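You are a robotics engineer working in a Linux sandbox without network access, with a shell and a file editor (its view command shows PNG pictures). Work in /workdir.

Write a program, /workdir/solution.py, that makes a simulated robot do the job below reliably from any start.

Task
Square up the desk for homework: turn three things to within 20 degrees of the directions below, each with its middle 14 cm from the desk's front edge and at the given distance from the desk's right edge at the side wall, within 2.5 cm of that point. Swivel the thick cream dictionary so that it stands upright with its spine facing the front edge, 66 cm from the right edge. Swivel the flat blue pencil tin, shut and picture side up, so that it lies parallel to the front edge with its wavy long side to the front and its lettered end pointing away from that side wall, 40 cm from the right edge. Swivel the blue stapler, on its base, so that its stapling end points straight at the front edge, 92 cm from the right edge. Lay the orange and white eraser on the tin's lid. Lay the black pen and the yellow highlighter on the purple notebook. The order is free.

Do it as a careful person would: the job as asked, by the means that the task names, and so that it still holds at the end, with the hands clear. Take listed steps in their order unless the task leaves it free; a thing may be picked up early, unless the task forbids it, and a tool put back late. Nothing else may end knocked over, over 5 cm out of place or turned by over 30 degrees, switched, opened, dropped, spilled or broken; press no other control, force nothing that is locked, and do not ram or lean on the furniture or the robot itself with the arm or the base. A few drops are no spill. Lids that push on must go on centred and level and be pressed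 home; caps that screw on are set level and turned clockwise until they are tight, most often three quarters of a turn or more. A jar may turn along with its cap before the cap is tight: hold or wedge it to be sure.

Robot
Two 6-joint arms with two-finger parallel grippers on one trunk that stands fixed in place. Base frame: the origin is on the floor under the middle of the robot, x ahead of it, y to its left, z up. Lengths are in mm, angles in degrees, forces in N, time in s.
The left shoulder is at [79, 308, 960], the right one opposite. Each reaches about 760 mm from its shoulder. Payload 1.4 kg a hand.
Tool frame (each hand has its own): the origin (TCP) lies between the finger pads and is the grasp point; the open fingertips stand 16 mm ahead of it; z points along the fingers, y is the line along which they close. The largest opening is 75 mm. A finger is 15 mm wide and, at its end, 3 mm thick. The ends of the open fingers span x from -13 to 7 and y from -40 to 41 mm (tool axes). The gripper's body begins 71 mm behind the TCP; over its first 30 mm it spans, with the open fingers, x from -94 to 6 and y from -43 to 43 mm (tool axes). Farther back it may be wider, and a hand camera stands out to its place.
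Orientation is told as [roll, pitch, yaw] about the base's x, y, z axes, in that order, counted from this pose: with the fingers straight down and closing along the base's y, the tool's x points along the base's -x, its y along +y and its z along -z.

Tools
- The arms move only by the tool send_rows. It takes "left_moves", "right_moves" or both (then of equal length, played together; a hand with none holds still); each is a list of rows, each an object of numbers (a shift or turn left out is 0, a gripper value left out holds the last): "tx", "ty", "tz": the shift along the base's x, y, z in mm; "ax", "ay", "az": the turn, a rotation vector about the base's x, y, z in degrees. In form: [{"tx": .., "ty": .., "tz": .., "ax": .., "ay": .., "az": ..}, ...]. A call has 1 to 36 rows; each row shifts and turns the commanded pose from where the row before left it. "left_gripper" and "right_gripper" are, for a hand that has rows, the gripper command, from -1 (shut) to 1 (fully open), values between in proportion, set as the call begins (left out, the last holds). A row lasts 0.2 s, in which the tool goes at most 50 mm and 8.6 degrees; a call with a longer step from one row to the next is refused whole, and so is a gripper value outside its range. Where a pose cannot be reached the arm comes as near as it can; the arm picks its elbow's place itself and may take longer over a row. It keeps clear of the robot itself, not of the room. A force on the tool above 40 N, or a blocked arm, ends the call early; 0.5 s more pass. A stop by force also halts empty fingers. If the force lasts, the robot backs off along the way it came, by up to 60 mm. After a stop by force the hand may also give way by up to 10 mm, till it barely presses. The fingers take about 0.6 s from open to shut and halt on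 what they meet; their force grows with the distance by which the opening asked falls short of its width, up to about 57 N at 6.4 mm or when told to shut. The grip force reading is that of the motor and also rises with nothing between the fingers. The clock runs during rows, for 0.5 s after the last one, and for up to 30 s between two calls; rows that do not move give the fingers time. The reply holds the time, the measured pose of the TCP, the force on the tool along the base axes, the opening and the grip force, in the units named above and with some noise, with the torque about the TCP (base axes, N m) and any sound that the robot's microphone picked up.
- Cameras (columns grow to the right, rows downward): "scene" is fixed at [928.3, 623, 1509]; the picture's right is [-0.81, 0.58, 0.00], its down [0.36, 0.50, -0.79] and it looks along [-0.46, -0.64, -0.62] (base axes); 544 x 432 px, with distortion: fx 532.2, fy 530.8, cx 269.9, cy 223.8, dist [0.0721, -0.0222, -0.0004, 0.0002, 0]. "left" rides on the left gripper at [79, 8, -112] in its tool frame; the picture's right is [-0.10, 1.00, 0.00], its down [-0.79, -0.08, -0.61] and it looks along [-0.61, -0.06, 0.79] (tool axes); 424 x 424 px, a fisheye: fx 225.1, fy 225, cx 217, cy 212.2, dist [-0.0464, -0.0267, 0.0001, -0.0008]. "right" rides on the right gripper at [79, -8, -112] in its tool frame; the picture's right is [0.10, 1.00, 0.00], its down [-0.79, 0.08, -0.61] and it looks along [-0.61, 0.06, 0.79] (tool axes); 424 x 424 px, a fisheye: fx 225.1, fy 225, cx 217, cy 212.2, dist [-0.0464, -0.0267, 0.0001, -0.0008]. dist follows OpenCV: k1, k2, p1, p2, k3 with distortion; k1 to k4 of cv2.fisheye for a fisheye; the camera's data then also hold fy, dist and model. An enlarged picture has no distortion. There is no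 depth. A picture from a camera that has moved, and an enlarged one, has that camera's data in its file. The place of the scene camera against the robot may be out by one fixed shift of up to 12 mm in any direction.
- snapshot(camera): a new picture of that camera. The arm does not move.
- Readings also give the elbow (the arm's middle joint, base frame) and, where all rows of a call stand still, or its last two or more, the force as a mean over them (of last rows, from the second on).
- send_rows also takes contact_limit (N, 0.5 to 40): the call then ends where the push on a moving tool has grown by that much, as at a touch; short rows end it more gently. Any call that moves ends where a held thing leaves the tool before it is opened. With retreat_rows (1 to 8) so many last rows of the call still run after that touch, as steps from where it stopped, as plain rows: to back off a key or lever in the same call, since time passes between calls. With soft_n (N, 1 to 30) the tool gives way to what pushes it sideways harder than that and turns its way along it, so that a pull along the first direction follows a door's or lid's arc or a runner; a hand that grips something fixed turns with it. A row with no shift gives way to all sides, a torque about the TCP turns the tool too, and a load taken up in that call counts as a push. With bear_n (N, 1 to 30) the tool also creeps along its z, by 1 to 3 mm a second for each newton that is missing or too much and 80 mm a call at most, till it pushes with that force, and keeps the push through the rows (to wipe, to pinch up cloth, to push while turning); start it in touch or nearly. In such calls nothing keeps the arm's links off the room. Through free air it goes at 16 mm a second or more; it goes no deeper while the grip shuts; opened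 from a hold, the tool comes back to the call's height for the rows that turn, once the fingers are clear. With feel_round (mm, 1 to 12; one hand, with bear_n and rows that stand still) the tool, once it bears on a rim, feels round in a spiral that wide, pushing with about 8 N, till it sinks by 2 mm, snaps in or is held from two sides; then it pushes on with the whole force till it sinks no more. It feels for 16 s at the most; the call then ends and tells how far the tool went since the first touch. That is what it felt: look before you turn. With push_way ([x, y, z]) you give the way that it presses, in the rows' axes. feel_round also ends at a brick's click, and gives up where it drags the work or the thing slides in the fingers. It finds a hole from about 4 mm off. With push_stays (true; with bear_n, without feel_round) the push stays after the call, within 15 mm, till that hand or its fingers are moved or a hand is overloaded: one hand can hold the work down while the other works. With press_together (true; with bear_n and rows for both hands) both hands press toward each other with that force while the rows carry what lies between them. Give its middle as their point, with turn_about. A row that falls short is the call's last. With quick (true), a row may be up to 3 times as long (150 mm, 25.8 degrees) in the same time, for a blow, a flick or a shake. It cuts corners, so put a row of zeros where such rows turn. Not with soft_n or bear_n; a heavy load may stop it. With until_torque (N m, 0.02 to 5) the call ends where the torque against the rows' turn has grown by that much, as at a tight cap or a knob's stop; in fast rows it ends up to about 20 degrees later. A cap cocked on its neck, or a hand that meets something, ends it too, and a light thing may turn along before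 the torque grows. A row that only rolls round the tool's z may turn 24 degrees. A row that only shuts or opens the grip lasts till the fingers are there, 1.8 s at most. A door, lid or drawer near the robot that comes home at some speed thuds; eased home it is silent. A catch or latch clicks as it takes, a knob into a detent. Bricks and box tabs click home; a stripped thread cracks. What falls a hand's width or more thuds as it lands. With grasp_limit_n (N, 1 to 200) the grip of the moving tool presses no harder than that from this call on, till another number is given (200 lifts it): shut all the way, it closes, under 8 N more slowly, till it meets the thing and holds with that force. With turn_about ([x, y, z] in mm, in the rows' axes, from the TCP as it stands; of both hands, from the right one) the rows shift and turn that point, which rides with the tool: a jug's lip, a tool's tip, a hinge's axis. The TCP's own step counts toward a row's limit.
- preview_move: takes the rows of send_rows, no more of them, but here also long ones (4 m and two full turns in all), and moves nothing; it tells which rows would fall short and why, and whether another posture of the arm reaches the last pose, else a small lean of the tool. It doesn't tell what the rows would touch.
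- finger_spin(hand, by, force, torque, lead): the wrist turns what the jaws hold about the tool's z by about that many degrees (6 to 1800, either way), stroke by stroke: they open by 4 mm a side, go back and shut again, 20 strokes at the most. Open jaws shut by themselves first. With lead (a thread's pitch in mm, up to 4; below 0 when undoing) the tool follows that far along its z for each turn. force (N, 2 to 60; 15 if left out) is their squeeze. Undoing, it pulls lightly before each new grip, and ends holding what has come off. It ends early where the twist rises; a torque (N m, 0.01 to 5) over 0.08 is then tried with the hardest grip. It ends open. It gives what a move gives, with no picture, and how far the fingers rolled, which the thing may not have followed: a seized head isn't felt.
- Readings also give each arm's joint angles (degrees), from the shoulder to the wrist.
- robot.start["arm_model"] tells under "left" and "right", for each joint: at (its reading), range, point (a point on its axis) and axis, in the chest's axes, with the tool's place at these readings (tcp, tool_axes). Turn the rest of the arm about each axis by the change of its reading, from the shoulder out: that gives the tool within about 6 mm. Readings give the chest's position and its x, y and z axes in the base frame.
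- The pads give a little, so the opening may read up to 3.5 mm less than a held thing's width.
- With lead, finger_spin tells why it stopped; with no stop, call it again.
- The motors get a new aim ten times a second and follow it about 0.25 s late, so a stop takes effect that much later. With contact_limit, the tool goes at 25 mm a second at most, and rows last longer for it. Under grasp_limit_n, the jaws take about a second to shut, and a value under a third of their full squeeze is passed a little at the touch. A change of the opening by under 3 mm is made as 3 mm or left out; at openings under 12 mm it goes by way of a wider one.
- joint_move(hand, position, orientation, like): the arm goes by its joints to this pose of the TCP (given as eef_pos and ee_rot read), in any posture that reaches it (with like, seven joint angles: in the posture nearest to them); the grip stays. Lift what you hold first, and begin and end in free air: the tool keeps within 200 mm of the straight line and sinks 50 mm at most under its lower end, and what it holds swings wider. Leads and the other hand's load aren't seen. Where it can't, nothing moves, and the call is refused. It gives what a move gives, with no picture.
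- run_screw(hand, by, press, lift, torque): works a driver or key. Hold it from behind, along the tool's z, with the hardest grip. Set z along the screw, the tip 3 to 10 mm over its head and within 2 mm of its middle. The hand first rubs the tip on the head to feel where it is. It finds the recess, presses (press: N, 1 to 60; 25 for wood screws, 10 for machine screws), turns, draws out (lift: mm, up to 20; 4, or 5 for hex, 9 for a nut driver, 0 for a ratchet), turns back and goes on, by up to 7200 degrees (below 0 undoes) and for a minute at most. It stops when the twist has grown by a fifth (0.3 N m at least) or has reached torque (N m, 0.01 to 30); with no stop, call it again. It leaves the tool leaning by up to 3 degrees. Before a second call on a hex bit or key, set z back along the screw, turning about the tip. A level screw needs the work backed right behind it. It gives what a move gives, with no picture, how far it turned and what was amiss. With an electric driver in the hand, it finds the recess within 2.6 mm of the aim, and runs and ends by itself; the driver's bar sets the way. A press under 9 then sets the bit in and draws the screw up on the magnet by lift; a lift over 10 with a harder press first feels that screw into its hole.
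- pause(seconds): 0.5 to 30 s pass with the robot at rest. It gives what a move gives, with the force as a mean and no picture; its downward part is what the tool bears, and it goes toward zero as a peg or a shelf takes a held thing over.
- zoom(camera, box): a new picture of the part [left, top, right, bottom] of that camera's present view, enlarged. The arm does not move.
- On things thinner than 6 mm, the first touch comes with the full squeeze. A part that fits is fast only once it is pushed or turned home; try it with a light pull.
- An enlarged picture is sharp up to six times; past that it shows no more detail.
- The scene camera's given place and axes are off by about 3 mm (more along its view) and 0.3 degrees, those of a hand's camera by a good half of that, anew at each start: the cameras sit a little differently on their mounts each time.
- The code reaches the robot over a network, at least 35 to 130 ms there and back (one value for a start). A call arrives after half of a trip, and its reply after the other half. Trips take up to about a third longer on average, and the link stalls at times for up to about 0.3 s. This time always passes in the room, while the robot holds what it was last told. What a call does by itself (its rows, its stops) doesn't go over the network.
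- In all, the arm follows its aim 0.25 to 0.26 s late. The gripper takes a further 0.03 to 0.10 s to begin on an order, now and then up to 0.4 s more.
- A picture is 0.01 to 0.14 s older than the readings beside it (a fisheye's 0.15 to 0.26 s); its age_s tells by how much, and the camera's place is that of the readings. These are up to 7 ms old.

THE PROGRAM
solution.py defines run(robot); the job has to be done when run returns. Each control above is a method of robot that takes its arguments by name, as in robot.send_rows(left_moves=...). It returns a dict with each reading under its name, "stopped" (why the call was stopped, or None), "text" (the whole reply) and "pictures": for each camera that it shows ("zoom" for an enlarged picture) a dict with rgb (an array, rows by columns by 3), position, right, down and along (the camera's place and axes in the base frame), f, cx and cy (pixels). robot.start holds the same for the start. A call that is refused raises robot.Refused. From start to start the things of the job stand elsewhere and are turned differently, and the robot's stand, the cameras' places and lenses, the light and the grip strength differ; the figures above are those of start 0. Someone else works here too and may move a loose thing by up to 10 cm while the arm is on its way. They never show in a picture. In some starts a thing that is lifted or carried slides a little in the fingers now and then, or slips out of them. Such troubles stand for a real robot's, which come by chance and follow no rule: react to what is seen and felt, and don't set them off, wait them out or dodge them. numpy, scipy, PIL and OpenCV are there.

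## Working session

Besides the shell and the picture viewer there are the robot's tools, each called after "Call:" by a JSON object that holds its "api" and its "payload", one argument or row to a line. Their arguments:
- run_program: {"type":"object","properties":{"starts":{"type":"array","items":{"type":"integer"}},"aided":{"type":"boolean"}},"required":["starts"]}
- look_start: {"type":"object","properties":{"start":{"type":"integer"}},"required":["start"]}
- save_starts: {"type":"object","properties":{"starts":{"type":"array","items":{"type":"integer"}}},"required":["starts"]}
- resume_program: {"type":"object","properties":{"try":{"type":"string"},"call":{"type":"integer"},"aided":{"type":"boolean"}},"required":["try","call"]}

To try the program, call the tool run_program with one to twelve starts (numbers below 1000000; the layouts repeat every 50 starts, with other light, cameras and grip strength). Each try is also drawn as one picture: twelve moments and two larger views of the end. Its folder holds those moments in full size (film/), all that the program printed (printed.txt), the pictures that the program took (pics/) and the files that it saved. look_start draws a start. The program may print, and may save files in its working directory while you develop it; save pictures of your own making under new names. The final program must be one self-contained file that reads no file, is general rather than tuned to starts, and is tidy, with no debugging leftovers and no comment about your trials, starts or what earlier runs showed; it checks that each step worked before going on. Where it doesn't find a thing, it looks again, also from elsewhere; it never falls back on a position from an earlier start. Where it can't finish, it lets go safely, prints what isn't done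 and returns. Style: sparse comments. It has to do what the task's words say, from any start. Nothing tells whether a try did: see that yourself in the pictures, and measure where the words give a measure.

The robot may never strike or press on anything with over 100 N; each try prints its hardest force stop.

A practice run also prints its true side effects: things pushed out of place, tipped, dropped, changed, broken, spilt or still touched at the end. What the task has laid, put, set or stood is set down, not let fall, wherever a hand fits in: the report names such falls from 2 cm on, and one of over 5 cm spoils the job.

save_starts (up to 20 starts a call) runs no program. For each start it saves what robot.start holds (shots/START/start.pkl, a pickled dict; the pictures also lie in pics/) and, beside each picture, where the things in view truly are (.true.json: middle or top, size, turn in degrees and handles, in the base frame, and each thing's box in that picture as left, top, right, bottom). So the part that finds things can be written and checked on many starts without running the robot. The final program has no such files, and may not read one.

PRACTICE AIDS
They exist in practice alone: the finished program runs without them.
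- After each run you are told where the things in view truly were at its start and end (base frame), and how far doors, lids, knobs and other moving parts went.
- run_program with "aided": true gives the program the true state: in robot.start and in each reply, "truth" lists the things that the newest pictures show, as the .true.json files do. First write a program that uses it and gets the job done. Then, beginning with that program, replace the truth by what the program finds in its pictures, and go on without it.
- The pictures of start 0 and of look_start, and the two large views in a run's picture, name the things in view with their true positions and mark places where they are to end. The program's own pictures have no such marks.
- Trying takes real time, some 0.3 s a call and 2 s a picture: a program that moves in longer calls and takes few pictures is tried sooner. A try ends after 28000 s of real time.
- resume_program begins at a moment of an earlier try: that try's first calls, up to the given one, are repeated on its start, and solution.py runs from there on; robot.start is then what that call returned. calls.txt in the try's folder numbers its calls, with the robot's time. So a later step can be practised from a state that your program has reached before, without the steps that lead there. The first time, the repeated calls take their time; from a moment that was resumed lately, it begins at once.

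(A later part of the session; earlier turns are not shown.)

Call:
{"api": "run_program", "payload": {
  "starts": [40,41,42,43,44,45,46,47,48,49]
}}

```text
start 40: the program ran to its end; ended at 229 s after 121 calls; force stops 0; side effects: none; picture: runs/030_start40/film.png
truly, at the start (base frame, mm): book middle [501.0, 243.0, 887.0], turned -45.0 degrees; desk front strip top [555.0, 190.0, 780.0], turned -90.0 degrees; stapler middle [662.0, 331.0, 796.0], turned -50.0 degrees; highlighter middle [455.0, -169.0, 788.0], turned -100.0 degrees; notebook middle [619.0, -363.0, 786.0], turned 163.0 degrees; blue pencil tin middle [579.0, -82.0, 791.0], turned -40.0 degrees; eraser middle [553.0, 46.0, 786.0], turned 9.0 degrees; pen middle [457.0, -316.0, 785.0], turned 122.0 degrees; highlighter cap middle [446.0, -217.0, 788.0], turned -101.0 degrees; pencil tin lid middle [580.0, -80.0, 804.0], turned to -0.0 degrees (shut 0.0, open 130.0)
truly, at the end (base frame, mm): book middle [557.0, 154.0, 887.0], turned -90.0 degrees; desk front strip top [555.0, 190.0, 780.0], turned -90.0 degrees; stapler middle [561.0, 407.0, 796.0], turned -1.0 degrees; highlighter middle [601.0, -335.0, 801.0], turned -131.0 degrees; notebook middle [619.0, -363.0, 786.0], turned 163.0 degrees; blue pencil tin middle [551.0, -109.0, 791.0], turned -83.0 degrees; eraser middle [548.0, -100.0, 811.0], turned 97.0 degrees; pen middle [602.0, -395.0, 797.0], turned -151.0 degrees; highlighter cap middle [566.0, -368.0, 801.0], turned -135.0 degrees; pencil tin lid middle [553.0, -108.0, 804.0], turned to -0.0 degrees (shut 0.0, open 130.0); stapler arm middle [562.0, 407.0, 821.0], turned to -0.0 degrees (shut 0.0, open 9.0)
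truly, parts that move: pencil tin lid turns from 0 (shut) to 130 (open) degrees: -0 at the start, -0 to 0.2 on the way, -0 at the end; top drawer unit drawer slides from 0 (shut) to 445 (open) mm: 0 at the start, 0 to 0 on the way, 0 at the end; dark brown magazine cover turns from 0 (shut) to 180 (open) degrees: -0 at the start, -0 to -0 on the way, -0 at the end; navy magazine cover turns from 0 (shut) to 180 (open) degrees: -0 at the start, -0 to -0 on the way, -0 at the end; thick reading book cover turns from 0 (shut) to 180 (open) degrees: -0 at the start, -0 to -0 on the way, -0 at the end; backpack zip pull turns from 0 (shut) to 175 (open) degrees: 25 at the start, 25 to 25 on the way, 25 at the end; stapler arm turns from 0 (shut) to 9 (open) degrees: -0 at the start, -0 to -0 on the way, -0 at the end; document case lid turns from 0 (shut) to 175 (open) degrees: -0 at the start, -0 to -0 on the way, -0 at the end
Done.

start 41: the program ran to its end; ended at 240 s after 132 calls; force stops 0; side effects: none; picture: runs/030_start41/film.png
truly, at the start (base frame, mm): book middle [543.0, 225.0, 887.0], turned -45.0 degrees; desk front strip top [555.0, 140.0, 780.0], turned -90.0 degrees; stapler middle [477.0, 381.0, 796.0], turned -50.0 degrees; highlighter middle [455.0, -219.0, 788.0], turned -100.0 degrees; notebook middle [581.0, -411.0, 786.0], turned -4.0 degrees; blue pencil tin middle [596.0, -154.0, 791.0], turned -40.0 degrees; eraser middle [465.0, 10.0, 786.0], turned -90.0 degrees; pen middle [470.0, -400.0, 785.0], turned -90.0 degrees; stapler arm middle [478.0, 380.0, 821.0], turned to -0.0 degrees (shut 0.0, open 9.0); highlighter cap middle [446.0, -267.0, 788.0], turned -101.0 degrees; pencil tin lid middle [597.0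, -152.0, 804.0], turned to -0.0 degrees (shut 0.0, open 130.0)
truly, at the end (base frame, mm): book middle [553.0, 113.0, 887.0], turned -89.0 degrees; desk front strip top [555.0, 140.0, 780.0], turned -90.0 degrees; stapler middle [556.0, 364.0, 796.0], turned 0.0 degrees; highlighter middle [585.0, -434.0, 801.0], turned 175.0 degrees; notebook middle [581.0, -411.0, 786.0], turned -4.0 degrees; blue pencil tin middle [559.0, -155.0, 791.0], turned -91.0 degrees; eraser middle [563.0, -125.0, 811.0], turned 90.0 degrees; pen middle [586.0, -369.0, 798.0], turned -3.0 degrees; pencil tin lid middle [560.0, -155.0, 804.0], turned to -0.0 degrees (shut 0.0, open 130.0); stapler arm middle [558.0, 364.0, 821.0], turned to -0.0 degrees (shut 0.0, open 9.0); highlighter cap middle [536.0, -430.0, 801.0], turned 176.0 degrees
truly, parts that move: stapler arm turns from 0 (shut) to 9 (open) degrees: -0 at the start, -0 to -0 on the way, -0 at the end; pencil tin lid turns from 0 (shut) to 130 (open) degrees: -0 at the start, -0 to -0 on the way, -0 at the end; top drawer unit drawer slides from 0 (shut) to 445 (open) mm: 0 at the start, 0 to 0 on the way, 0 at the end; dark brown magazine cover turns from 0 (shut) to 180 (open) degrees: -0 at the start, -0 to -0 on the way, -0 at the end; navy magazine cover turns from 0 (shut) to 180 (open) degrees: -0 at the start, -0 to -0 on the way, -0 at the end; thick reading book cover turns from 0 (shut) to 180 (open) degrees: -0 at the start, -0 to -0 on the way, -0 at the end; backpack zip pull turns from 0 (shut) to 175 (open) degrees: 25 at the start, 25 to 25 on the way, 25 at the end; document case lid turns from 0 (shut) to 175 (open) degrees: -0 at the start, -0 to -0 on the way, -0 at the end
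Done.

start 42: the program ran to its end; ended at 214 s after 112 calls; force stops 0; side effects: none; picture: runs/030_start42/film.png
truly, at the start (base frame, mm): book middle [551.0, 212.0, 887.0], turned -45.0 degrees; desk front strip top [505.0, 140.0, 780.0], turned -90.0 degrees; stapler middle [437.0, 370.0, 796.0], turned -50.0 degrees; highlighter middle [405.0, -219.0, 788.0], turned -100.0 degrees; notebook middle [593.0, -437.0, 786.0], turned -174.0 degrees; blue pencil tin middle [529.0, -132.0, 791.0], turned -40.0 degrees; eraser middle [391.0, 19.0, 786.0], turned -56.0 degrees; pen middle [432.0, -384.0, 785.0], turned 101.0 degrees; stapler arm middle [438.0, 369.0, 821.0], turned to -0.0 degrees (shut 0.0, open 9.0); highlighter cap middle [396.0, -267.0, 788.0], turned -101.0 degrees; pencil tin lid middle [530.0, -130.0, 804.0], turned to -0.0 degrees (shut 0.0, open 130.0)
truly, at the end (base frame, mm): book middle [508.0, 118.0, 887.0], turned -90.0 degrees; desk front strip top [505.0, 140.0, 780.0], turned -90.0 degrees; stapler middle [509.0, 371.0, 796.0], turned 0.0 degrees; highlighter middle [594.0, -405.0, 801.0], turned -174.0 degrees; notebook middle [593.0, -438.0, 786.0], turned -174.0 degrees; blue pencil tin middle [509.0, -140.0, 791.0], turned -90.0 degrees; eraser middle [506.0, -150.0, 811.0], turned -90.0 degrees; pen middle [595.0, -463.0, 797.0], turned 156.0 degrees; stapler arm middle [511.0, 371.0, 821.0], turned to -0.0 degrees (shut 0.0, open 9.0); pencil tin lid middle [511.0, -139.0, 804.0], turned to -0.0 degrees (shut 0.0, open 130.0); highlighter cap middle [546.0, -410.0, 801.0], turned -174.0 degrees
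truly, parts that move: stapler arm turns from 0 (shut) to 9 (open) degrees: -0 at the start, -0 to -0 on the way, -0 at the end; pencil tin lid turns from 0 (shut) to 130 (open) degrees: -0 at the start, -0 to 0.1 on the way, -0 at the end; top drawer unit drawer slides from 0 (shut) to 445 (open) mm: 0 at the start, 0 to 0 on the way, 0 at the end; dark brown magazine cover turns from 0 (shut) to 180 (open) degrees: -0 at the start, -0 to -0 on the way, -0 at the end; navy magazine cover turns from 0 (shut) to 180 (open) degrees: -0 at the start, -0 to -0 on the way, -0 at the end; thick reading book cover turns from 0 (shut) to 180 (open) degrees: -0 at the start, -0 to -0 on the way, -0 at the end; backpack zip pull turns from 0 (shut) to 175 (open) degrees: 25 at the start, 25 to 25 on the way, 25 at the end; document case lid turns from 0 (shut) to 175 (open) degrees: -0 at the start, -0 to -0 on the way, -0 at the end
Done.

start 43: the program ran to its end; ended at 271 s after 150 calls; force stops 0; side effects: none; picture: runs/030_start43/film.png
truly, at the start (base frame, mm): book middle [609.0, 102.0, 887.0], turned -45.0 degrees; desk front strip top [555.0, 140.0, 780.0], turned -90.0 degrees; stapler middle [667.0, 411.0, 796.0], turned -50.0 degrees; highlighter middle [455.0, -219.0, 788.0], turned -100.0 degrees; notebook middle [601.0, -401.0, 786.0], turned 158.0 degrees; blue pencil tin middle [598.0, -155.0, 791.0], turned -40.0 degrees; eraser middle [432.0, 17.0, 786.0], turned 98.0 degrees; pen middle [470.0, -400.0, 785.0], turned -90.0 degrees; highlighter cap middle [446.0, -267.0, 788.0], turned -101.0 degrees; pencil tin lid middle [599.0, -153.0, 804.0], turned to -0.0 degrees (shut 0.0, open 130.0); stapler arm middle [668.0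, 410.0, 821.0], turned to -0.0 degrees (shut 0.0, open 9.0)
truly, at the end (base frame, mm): book middle [558.0, 104.0, 887.0], turned -90.0 degrees; desk front strip top [555.0, 140.0, 780.0], turned -90.0 degrees; stapler middle [564.0, 366.0, 796.0], turned -1.0 degrees; highlighter middle [586.0, -376.0, 801.0], turned -123.0 degrees; notebook middle [601.0, -401.0, 786.0], turned 158.0 degrees; blue pencil tin middle [564.0, -148.0, 791.0], turned -89.0 degrees; eraser middle [564.0, -158.0, 811.0], turned -88.0 degrees; pen middle [613.0, -420.0, 799.0], turned 37.0 degrees; pencil tin lid middle [566.0, -147.0, 804.0], turned to -0.0 degrees (shut 0.0, open 130.0); highlighter cap middle [557.0, -414.0, 801.0], turned -126.0 degrees; stapler arm middle [565.0, 366.0, 821.0], turned to -0.0 degrees (shut 0.0, open 9.0)
truly, parts that move: pencil tin lid turns from 0 (shut) to 130 (open) degrees: -0 at the start, -0 to 0.2 on the way, -0 at the end; stapler arm turns from 0 (shut) to 9 (open) degrees: -0 at the start, -0 to -0 on the way, -0 at the end; top drawer unit drawer slides from 0 (shut) to 445 (open) mm: 0 at the start, 0 to 0 on the way, 0 at the end; dark brown magazine cover turns from 0 (shut) to 180 (open) degrees: -0 at the start, -0 to -0 on the way, -0 at the end; navy magazine cover turns from 0 (shut) to 180 (open) degrees: -0 at the start, -0 to -0 on the way, -0 at the end; thick reading book cover turns from 0 (shut) to 180 (open) degrees: -0 at the start, -0 to -0 on the way, -0 at the end; middle drawer unit drawer slides from 0 (shut) to 445 (open) mm: 0 at the start, 0 to 0 on the way, 0 at the end; backpack zip pull turns from 0 (shut) to 175 (open) degrees: 25 at the start, 25 to 25 on the way, 25 at the end
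Interrupted: stopped in row 6 (left hand): the held thing left the tool; the commanded pose is now the measured one
Done.

start 44: the program ran to its end; ended at 215 s after 111 calls; force stops 0; side effects: none; picture: runs/030_start44/film.png
truly, at the start (base frame, mm): book middle [594.0, 104.0, 887.0], turned -45.0 degrees; desk front strip top [505.0, 190.0, 780.0], turned -90.0 degrees; stapler middle [597.0, 382.0, 796.0], turned -50.0 degrees; highlighter middle [405.0, -169.0, 788.0], turned -100.0 degrees; notebook middle [592.0, -396.0, 786.0], turned 98.0 degrees; blue pencil tin middle [529.0, -82.0, 791.0], turned -40.0 degrees; eraser middle [391.0, 158.0, 786.0], turned -129.0 degrees; pen middle [415.0, -377.0, 785.0], turned -74.0 degrees; highlighter cap middle [396.0, -217.0, 788.0], turned -101.0 degrees; pencil tin lid middle [530.0, -80.0, 804.0], turned to -0.0 degrees (shut 0.0, open 130.0); stapler arm middle [598.0, 381.0, 821.0], turned to -0.0 degrees (shut 0.0, open 9.0)
truly, at the end (base frame, mm): book middle [506.0, 153.0, 887.0], turned -90.0 degrees; desk front strip top [505.0, 190.0, 780.0], turned -90.0 degrees; stapler middle [511.0, 414.0, 796.0], turned 0.0 degrees; highlighter middle [595.0, -358.0, 801.0], turned -165.0 degrees; notebook middle [592.0, -397.0, 786.0], turned 98.0 degrees; blue pencil tin middle [509.0, -105.0, 791.0], turned -90.0 degrees; eraser middle [511.0, -115.0, 811.0], turned -91.0 degrees; pen middle [581.0, -418.0, 798.0], turned -22.0 degrees; pencil tin lid middle [511.0, -104.0, 804.0], turned to -0.0 degrees (shut 0.0, open 130.0); highlighter cap middle [547.0, -365.0, 801.0], turned -170.0 degrees; stapler arm middle [513.0, 414.0, 821.0], turned to -0.0 degrees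 (shut 0.0, open 9.0)
truly, parts that move: pencil tin lid turns from 0 (shut) to 130 (open) degrees: -0 at the start, -0 to -0 on the way, -0 at the end; stapler arm turns from 0 (shut) to 9 (open) degrees: -0 at the start, -0 to -0 on the way, -0 at the end; top drawer unit drawer slides from 0 (shut) to 445 (open) mm: 0 at the start, 0 to 0 on the way, 0 at the end; dark brown magazine cover turns from 0 (shut) to 180 (open) degrees: -0 at the start, -0 to -0 on the way, -0 at the end; navy magazine cover turns from 0 (shut) to 180 (open) degrees: -0 at the start, -0 to -0 on the way, -0 at the end; thick reading book cover turns from 0 (shut) to 180 (open) degrees: -0 at the start, -0 to -0 on the way, -0 at the end; backpack zip pull turns from 0 (shut) to 175 (open) degrees: 25 at the start, 25 to 25 on the way, 25 at the end; document case lid turns from 0 (shut) to 175 (open) degrees: -0 at the start, -0 to -0 on the way, -0 at the end
Done.

start 45: the program ran to its end; ended at 238 s after 131 calls; force stops 0; side effects: none; picture: runs/030_start45/film.png
truly, at the start (base frame, mm): book middle [571.0, 48.0, 887.0], turned -45.0 degrees; desk front strip top [505.0, 90.0, 780.0], turned -90.0 degrees; stapler middle [505.0, 414.0, 796.0], turned -50.0 degrees; highlighter middle [405.0, -269.0, 788.0], turned -100.0 degrees; notebook middle [590.0, -440.0, 786.0], turned -90.0 degrees; blue pencil tin middle [529.0, -182.0, 791.0], turned -40.0 degrees; eraser middle [386.0, -31.0, 786.0], turned -109.0 degrees; pen middle [417.0, -535.0, 785.0], turned -132.0 degrees; stapler arm middle [506.0, 413.0, 821.0], turned to -0.0 degrees (shut 0.0, open 9.0); highlighter cap middle [396.0, -317.0, 788.0], turned -101.0 degrees; pencil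 tin lid middle [530.0, -180.0, 804.0], turned to -0.0 degrees (shut 0.0, open 130.0)
truly, at the end (base frame, mm): book middle [506.0, 55.0, 887.0], turned -91.0 degrees; desk front strip top [505.0, 90.0, 780.0], turned -90.0 degrees; stapler middle [509.0, 321.0, 796.0], turned 0.0 degrees; highlighter middle [593.0, -414.0, 801.0], turned -177.0 degrees; notebook middle [591.0, -442.0, 786.0], turned -90.0 degrees; blue pencil tin middle [514.0, -199.0, 791.0], turned -89.0 degrees; eraser middle [511.0, -211.0, 811.0], turned -89.0 degrees; pen middle [589.0, -477.0, 797.0], turned -1.0 degrees; pencil tin lid middle [516.0, -198.0, 804.0], turned to -0.0 degrees (shut 0.0, open 130.0); stapler arm middle [511.0, 321.0, 821.0], turned to -0.0 degrees (shut 0.0, open 9.0); highlighter cap middle [544.0, -414.0, 801.0], turned -179.0 degrees
truly, parts that move: stapler arm turns from 0 (shut) to 9 (open) degrees: -0 at the start, -0 to -0 on the way, -0 at the end; pencil tin lid turns from 0 (shut) to 130 (open) degrees: -0 at the start, -0 to -0 on the way, -0 at the end; top drawer unit drawer slides from 0 (shut) to 445 (open) mm: 0 at the start, 0 to 0 on the way, 0 at the end; dark brown magazine cover turns from 0 (shut) to 180 (open) degrees: -0 at the start, -0 to -0 on the way, -0 at the end; navy magazine cover turns from 0 (shut) to 180 (open) degrees: -0 at the start, -0 to -0 on the way, -0 at the end; white basketball magazine cover turns from 0 (shut) to 180 (open) degrees: -0 at the start, -0 to -0 on the way, -0 at the end; thick reading book cover turns from 0 (shut) to 180 (open) degrees: -0 at the start, -0 to -0 on the way, -0 at the end; backpack zip pull turns from 0 (shut) to 175 (open) degrees: 25 at the start, 25 to 25 on the way,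 25 at the end
Done.

start 46: the simulator could not run this start; take another

start 47: the program ran to its end; ended at 214 s after 121 calls; force stops 0; side effects: none; picture: runs/030_start47/film.png
truly, at the start (base frame, mm): book middle [532.0, 170.0, 887.0], turned -45.0 degrees; desk front strip top [505.0, 140.0, 780.0], turned -90.0 degrees; stapler middle [489.0, 466.0, 796.0], turned -50.0 degrees; highlighter middle [405.0, -219.0, 788.0], turned -100.0 degrees; notebook middle [575.0, -418.0, 786.0], turned -81.0 degrees; blue pencil tin middle [549.0, -113.0, 791.0], turned -40.0 degrees; eraser middle [394.0, -8.0, 786.0], turned 174.0 degrees; pen middle [438.0, -408.0, 785.0], turned 87.0 degrees; highlighter cap middle [396.0, -267.0, 788.0], turned -101.0 degrees; stapler arm middle [490.0, 465.0, 821.0], turned to -0.0 degrees (shut 0.0, open 9.0); pencil tin lid middle [550.0, -111.0, 804.0], turned to -0.0 degrees (shut 0.0, open 130.0)
truly, at the end (base frame, mm): book middle [504.0, 113.0, 887.0], turned -89.0 degrees; desk front strip top [505.0, 140.0, 780.0], turned -90.0 degrees; stapler middle [509.0, 374.0, 796.0], turned 0.0 degrees; highlighter middle [576.0, -388.0, 801.0], turned -167.0 degrees; notebook middle [575.0, -419.0, 786.0], turned -81.0 degrees; blue pencil tin middle [511.0, -149.0, 791.0], turned -90.0 degrees; eraser middle [507.0, -157.0, 811.0], turned -90.0 degrees; pen middle [562.0, -443.0, 798.0], turned 173.0 degrees; pencil tin lid middle [512.0, -148.0, 804.0], turned to -0.0 degrees (shut 0.0, open 130.0); stapler arm middle [511.0, 374.0, 821.0], turned to -0.0 degrees (shut 0.0, open 9.0); highlighter cap middle [528.0, -396.0, 801.0], turned -170.0 degrees
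truly, parts that move: stapler arm turns from 0 (shut) to 9 (open) degrees: -0 at the start, -0 to -0 on the way, -0 at the end; pencil tin lid turns from 0 (shut) to 130 (open) degrees: -0 at the start, -0 to -0 on the way, -0 at the end; top drawer unit drawer slides from 0 (shut) to 445 (open) mm: 0 at the start, 0 to 0 on the way, 0 at the end; dark brown magazine cover turns from 0 (shut) to 180 (open) degrees: -0 at the start, -0 to -0 on the way, -0 at the end; navy magazine cover turns from 0 (shut) to 180 (open) degrees: -0 at the start, -0 to -0 on the way, -0 at the end; thick reading book cover turns from 0 (shut) to 180 (open) degrees: -0 at the start, -0 to -0 on the way, -0 at the end; middle drawer unit drawer slides from 0 (shut) to 445 (open) mm: 0 at the start, 0 to 0 on the way, 0 at the end; backpack zip pull turns from 0 (shut) to 175 (open) degrees: 25 at the start, 25 to 25 on the way, 25 at the end
Done.

start 48: the program ran to its end; ended at 228 s after 120 calls; force stops 0; side effects: none; picture: runs/030_start48/film.png
truly, at the start (base frame, mm): book middle [518.0, 185.0, 887.0], turned -45.0 degrees; desk front strip top [455.0, 140.0, 780.0], turned -90.0 degrees; stapler middle [472.0, 509.0, 796.0], turned -50.0 degrees; highlighter middle [355.0, -219.0, 788.0], turned -100.0 degrees; notebook middle [527.0, -399.0, 786.0], turned -88.0 degrees; blue pencil tin middle [498.0, -106.0, 791.0], turned -40.0 degrees; eraser middle [365.0, 10.0, 786.0], turned -90.0 degrees; pen middle [375.0, -424.0, 785.0], turned 92.0 degrees; stapler arm middle [473.0, 508.0, 821.0], turned to -0.0 degrees (shut 0.0, open 9.0); highlighter cap middle [346.0, -266.0, 788.0], turned -101.0 degrees; pencil tin lid middle [499.0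, -104.0, 804.0], turned to -0.0 degrees (shut 0.0, open 130.0)
truly, at the end (base frame, mm): book middle [464.0, 116.0, 887.0], turned -90.0 degrees; desk front strip top [455.0, 140.0, 780.0], turned -90.0 degrees; stapler middle [458.0, 377.0, 796.0], turned 0.0 degrees; highlighter middle [533.0, -425.0, 801.0], turned 180.0 degrees; notebook middle [528.0, -402.0, 786.0], turned -88.0 degrees; blue pencil tin middle [453.0, -145.0, 791.0], turned -90.0 degrees; eraser middle [452.0, -152.0, 811.0], turned -91.0 degrees; pen middle [505.0, -373.0, 798.0], turned 167.0 degrees; stapler arm middle [459.0, 377.0, 821.0], turned to -0.0 degrees (shut 0.0, open 9.0); pencil tin lid middle [454.0, -144.0, 804.0], turned to -0.0 degrees (shut 0.0, open 130.0); highlighter cap middle [485.0, -427.0, 801.0], turned -178.0 degrees
truly, parts that move: stapler arm turns from 0 (shut) to 9 (open) degrees: -0 at the start, -0 to -0 on the way, -0 at the end; pencil tin lid turns from 0 (shut) to 130 (open) degrees: -0 at the start, -0 to -0 on the way, -0 at the end; top drawer unit drawer slides from 0 (shut) to 445 (open) mm: 0 at the start, 0 to 0 on the way, 0 at the end; dark brown magazine cover turns from 0 (shut) to 180 (open) degrees: -0 at the start, -0 to -0 on the way, -0 at the end; navy magazine cover turns from 0 (shut) to 180 (open) degrees: -0 at the start, -0 to -0 on the way, -0 at the end; thick reading book cover turns from 0 (shut) to 180 (open) degrees: -0 at the start, -0 to -0 on the way, -0 at the end; backpack zip pull turns from 0 (shut) to 175 (open) degrees: 25 at the start, 25 to 25 on the way, 25 at the end; document case lid turns from 0 (shut) to 175 (open) degrees: -0 at the start, -0 to -0 on the way, -0 at the end
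Done.

start 49: the program ran to its end; ended at 198 s after 110 calls; force stops 0; side effects: none; picture: runs/030_start49/film.png
truly, at the start (base frame, mm): book middle [539.0, 128.0, 887.0], turned -45.0 degrees; desk front strip top [505.0, 140.0, 780.0], turned -90.0 degrees; stapler middle [501.0, 344.0, 796.0], turned -50.0 degrees; highlighter middle [405.0, -219.0, 788.0], turned -100.0 degrees; notebook middle [608.0, -395.0, 786.0], turned -176.0 degrees; blue pencil tin middle [548.0, -147.0, 791.0], turned -40.0 degrees; eraser middle [400.0, 63.0, 786.0], turned 109.0 degrees; pen middle [427.0, -364.0, 785.0], turned 170.0 degrees; highlighter cap middle [396.0, -267.0, 788.0], turned -101.0 degrees; stapler arm middle [502.0, 343.0, 821.0], turned to -0.0 degrees (shut 0.0, open 9.0); pencil tin lid middle [549.0, -145.0, 804.0], turned to -0.0 degrees (shut 0.0, open 130.0)
truly, at the end (base frame, mm): book middle [507.0, 106.0, 887.0], turned -90.0 degrees; desk front strip top [505.0, 140.0, 780.0], turned -90.0 degrees; stapler middle [511.0, 362.0, 796.0], turned -1.0 degrees; highlighter middle [605.0, -366.0, 801.0], turned -176.0 degrees; notebook middle [608.0, -395.0, 786.0], turned -176.0 degrees; blue pencil tin middle [510.0, -156.0, 791.0], turned -91.0 degrees; eraser middle [512.0, -146.0, 811.0], turned 89.0 degrees; pen middle [599.0, -419.0, 797.0], turned -176.0 degrees; pencil tin lid middle [512.0, -155.0, 804.0], turned to -0.0 degrees (shut 0.0, open 130.0); stapler arm middle [513.0, 362.0, 821.0], turned to -0.0 degrees (shut 0.0, open 9.0); highlighter cap middle [557.0, -369.0, 801.0], turned -175.0 degrees
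truly, parts that move: stapler arm turns from 0 (shut) to 9 (open) degrees: -0 at the start, -0 to -0 on the way, -0 at the end; pencil tin lid turns from 0 (shut) to 130 (open) degrees: -0 at the start, -0 to -0 on the way, -0 at the end; top drawer unit drawer slides from 0 (shut) to 445 (open) mm: 0 at the start, 0 to 0 on the way, 0 at the end; dark brown magazine cover turns from 0 (shut) to 180 (open) degrees: -0 at the start, -0 to -0 on the way, -0 at the end; navy magazine cover turns from 0 (shut) to 180 (open) degrees: -0 at the start, -0 to -0 on the way, -0 at the end; white basketball magazine cover turns from 0 (shut) to 180 (open) degrees: -0 at the start, -0 to -0 on the way, -0 at the end; middle drawer unit drawer slides from 0 (shut) to 445 (open) mm: 0 at the start, 0 to 0 on the way, 0 at the end; thick reading book cover turns from 0 (shut) to 180 (open) degrees: -0 at the start, -0 to -0 on the way, -0 at the end
Done.
```

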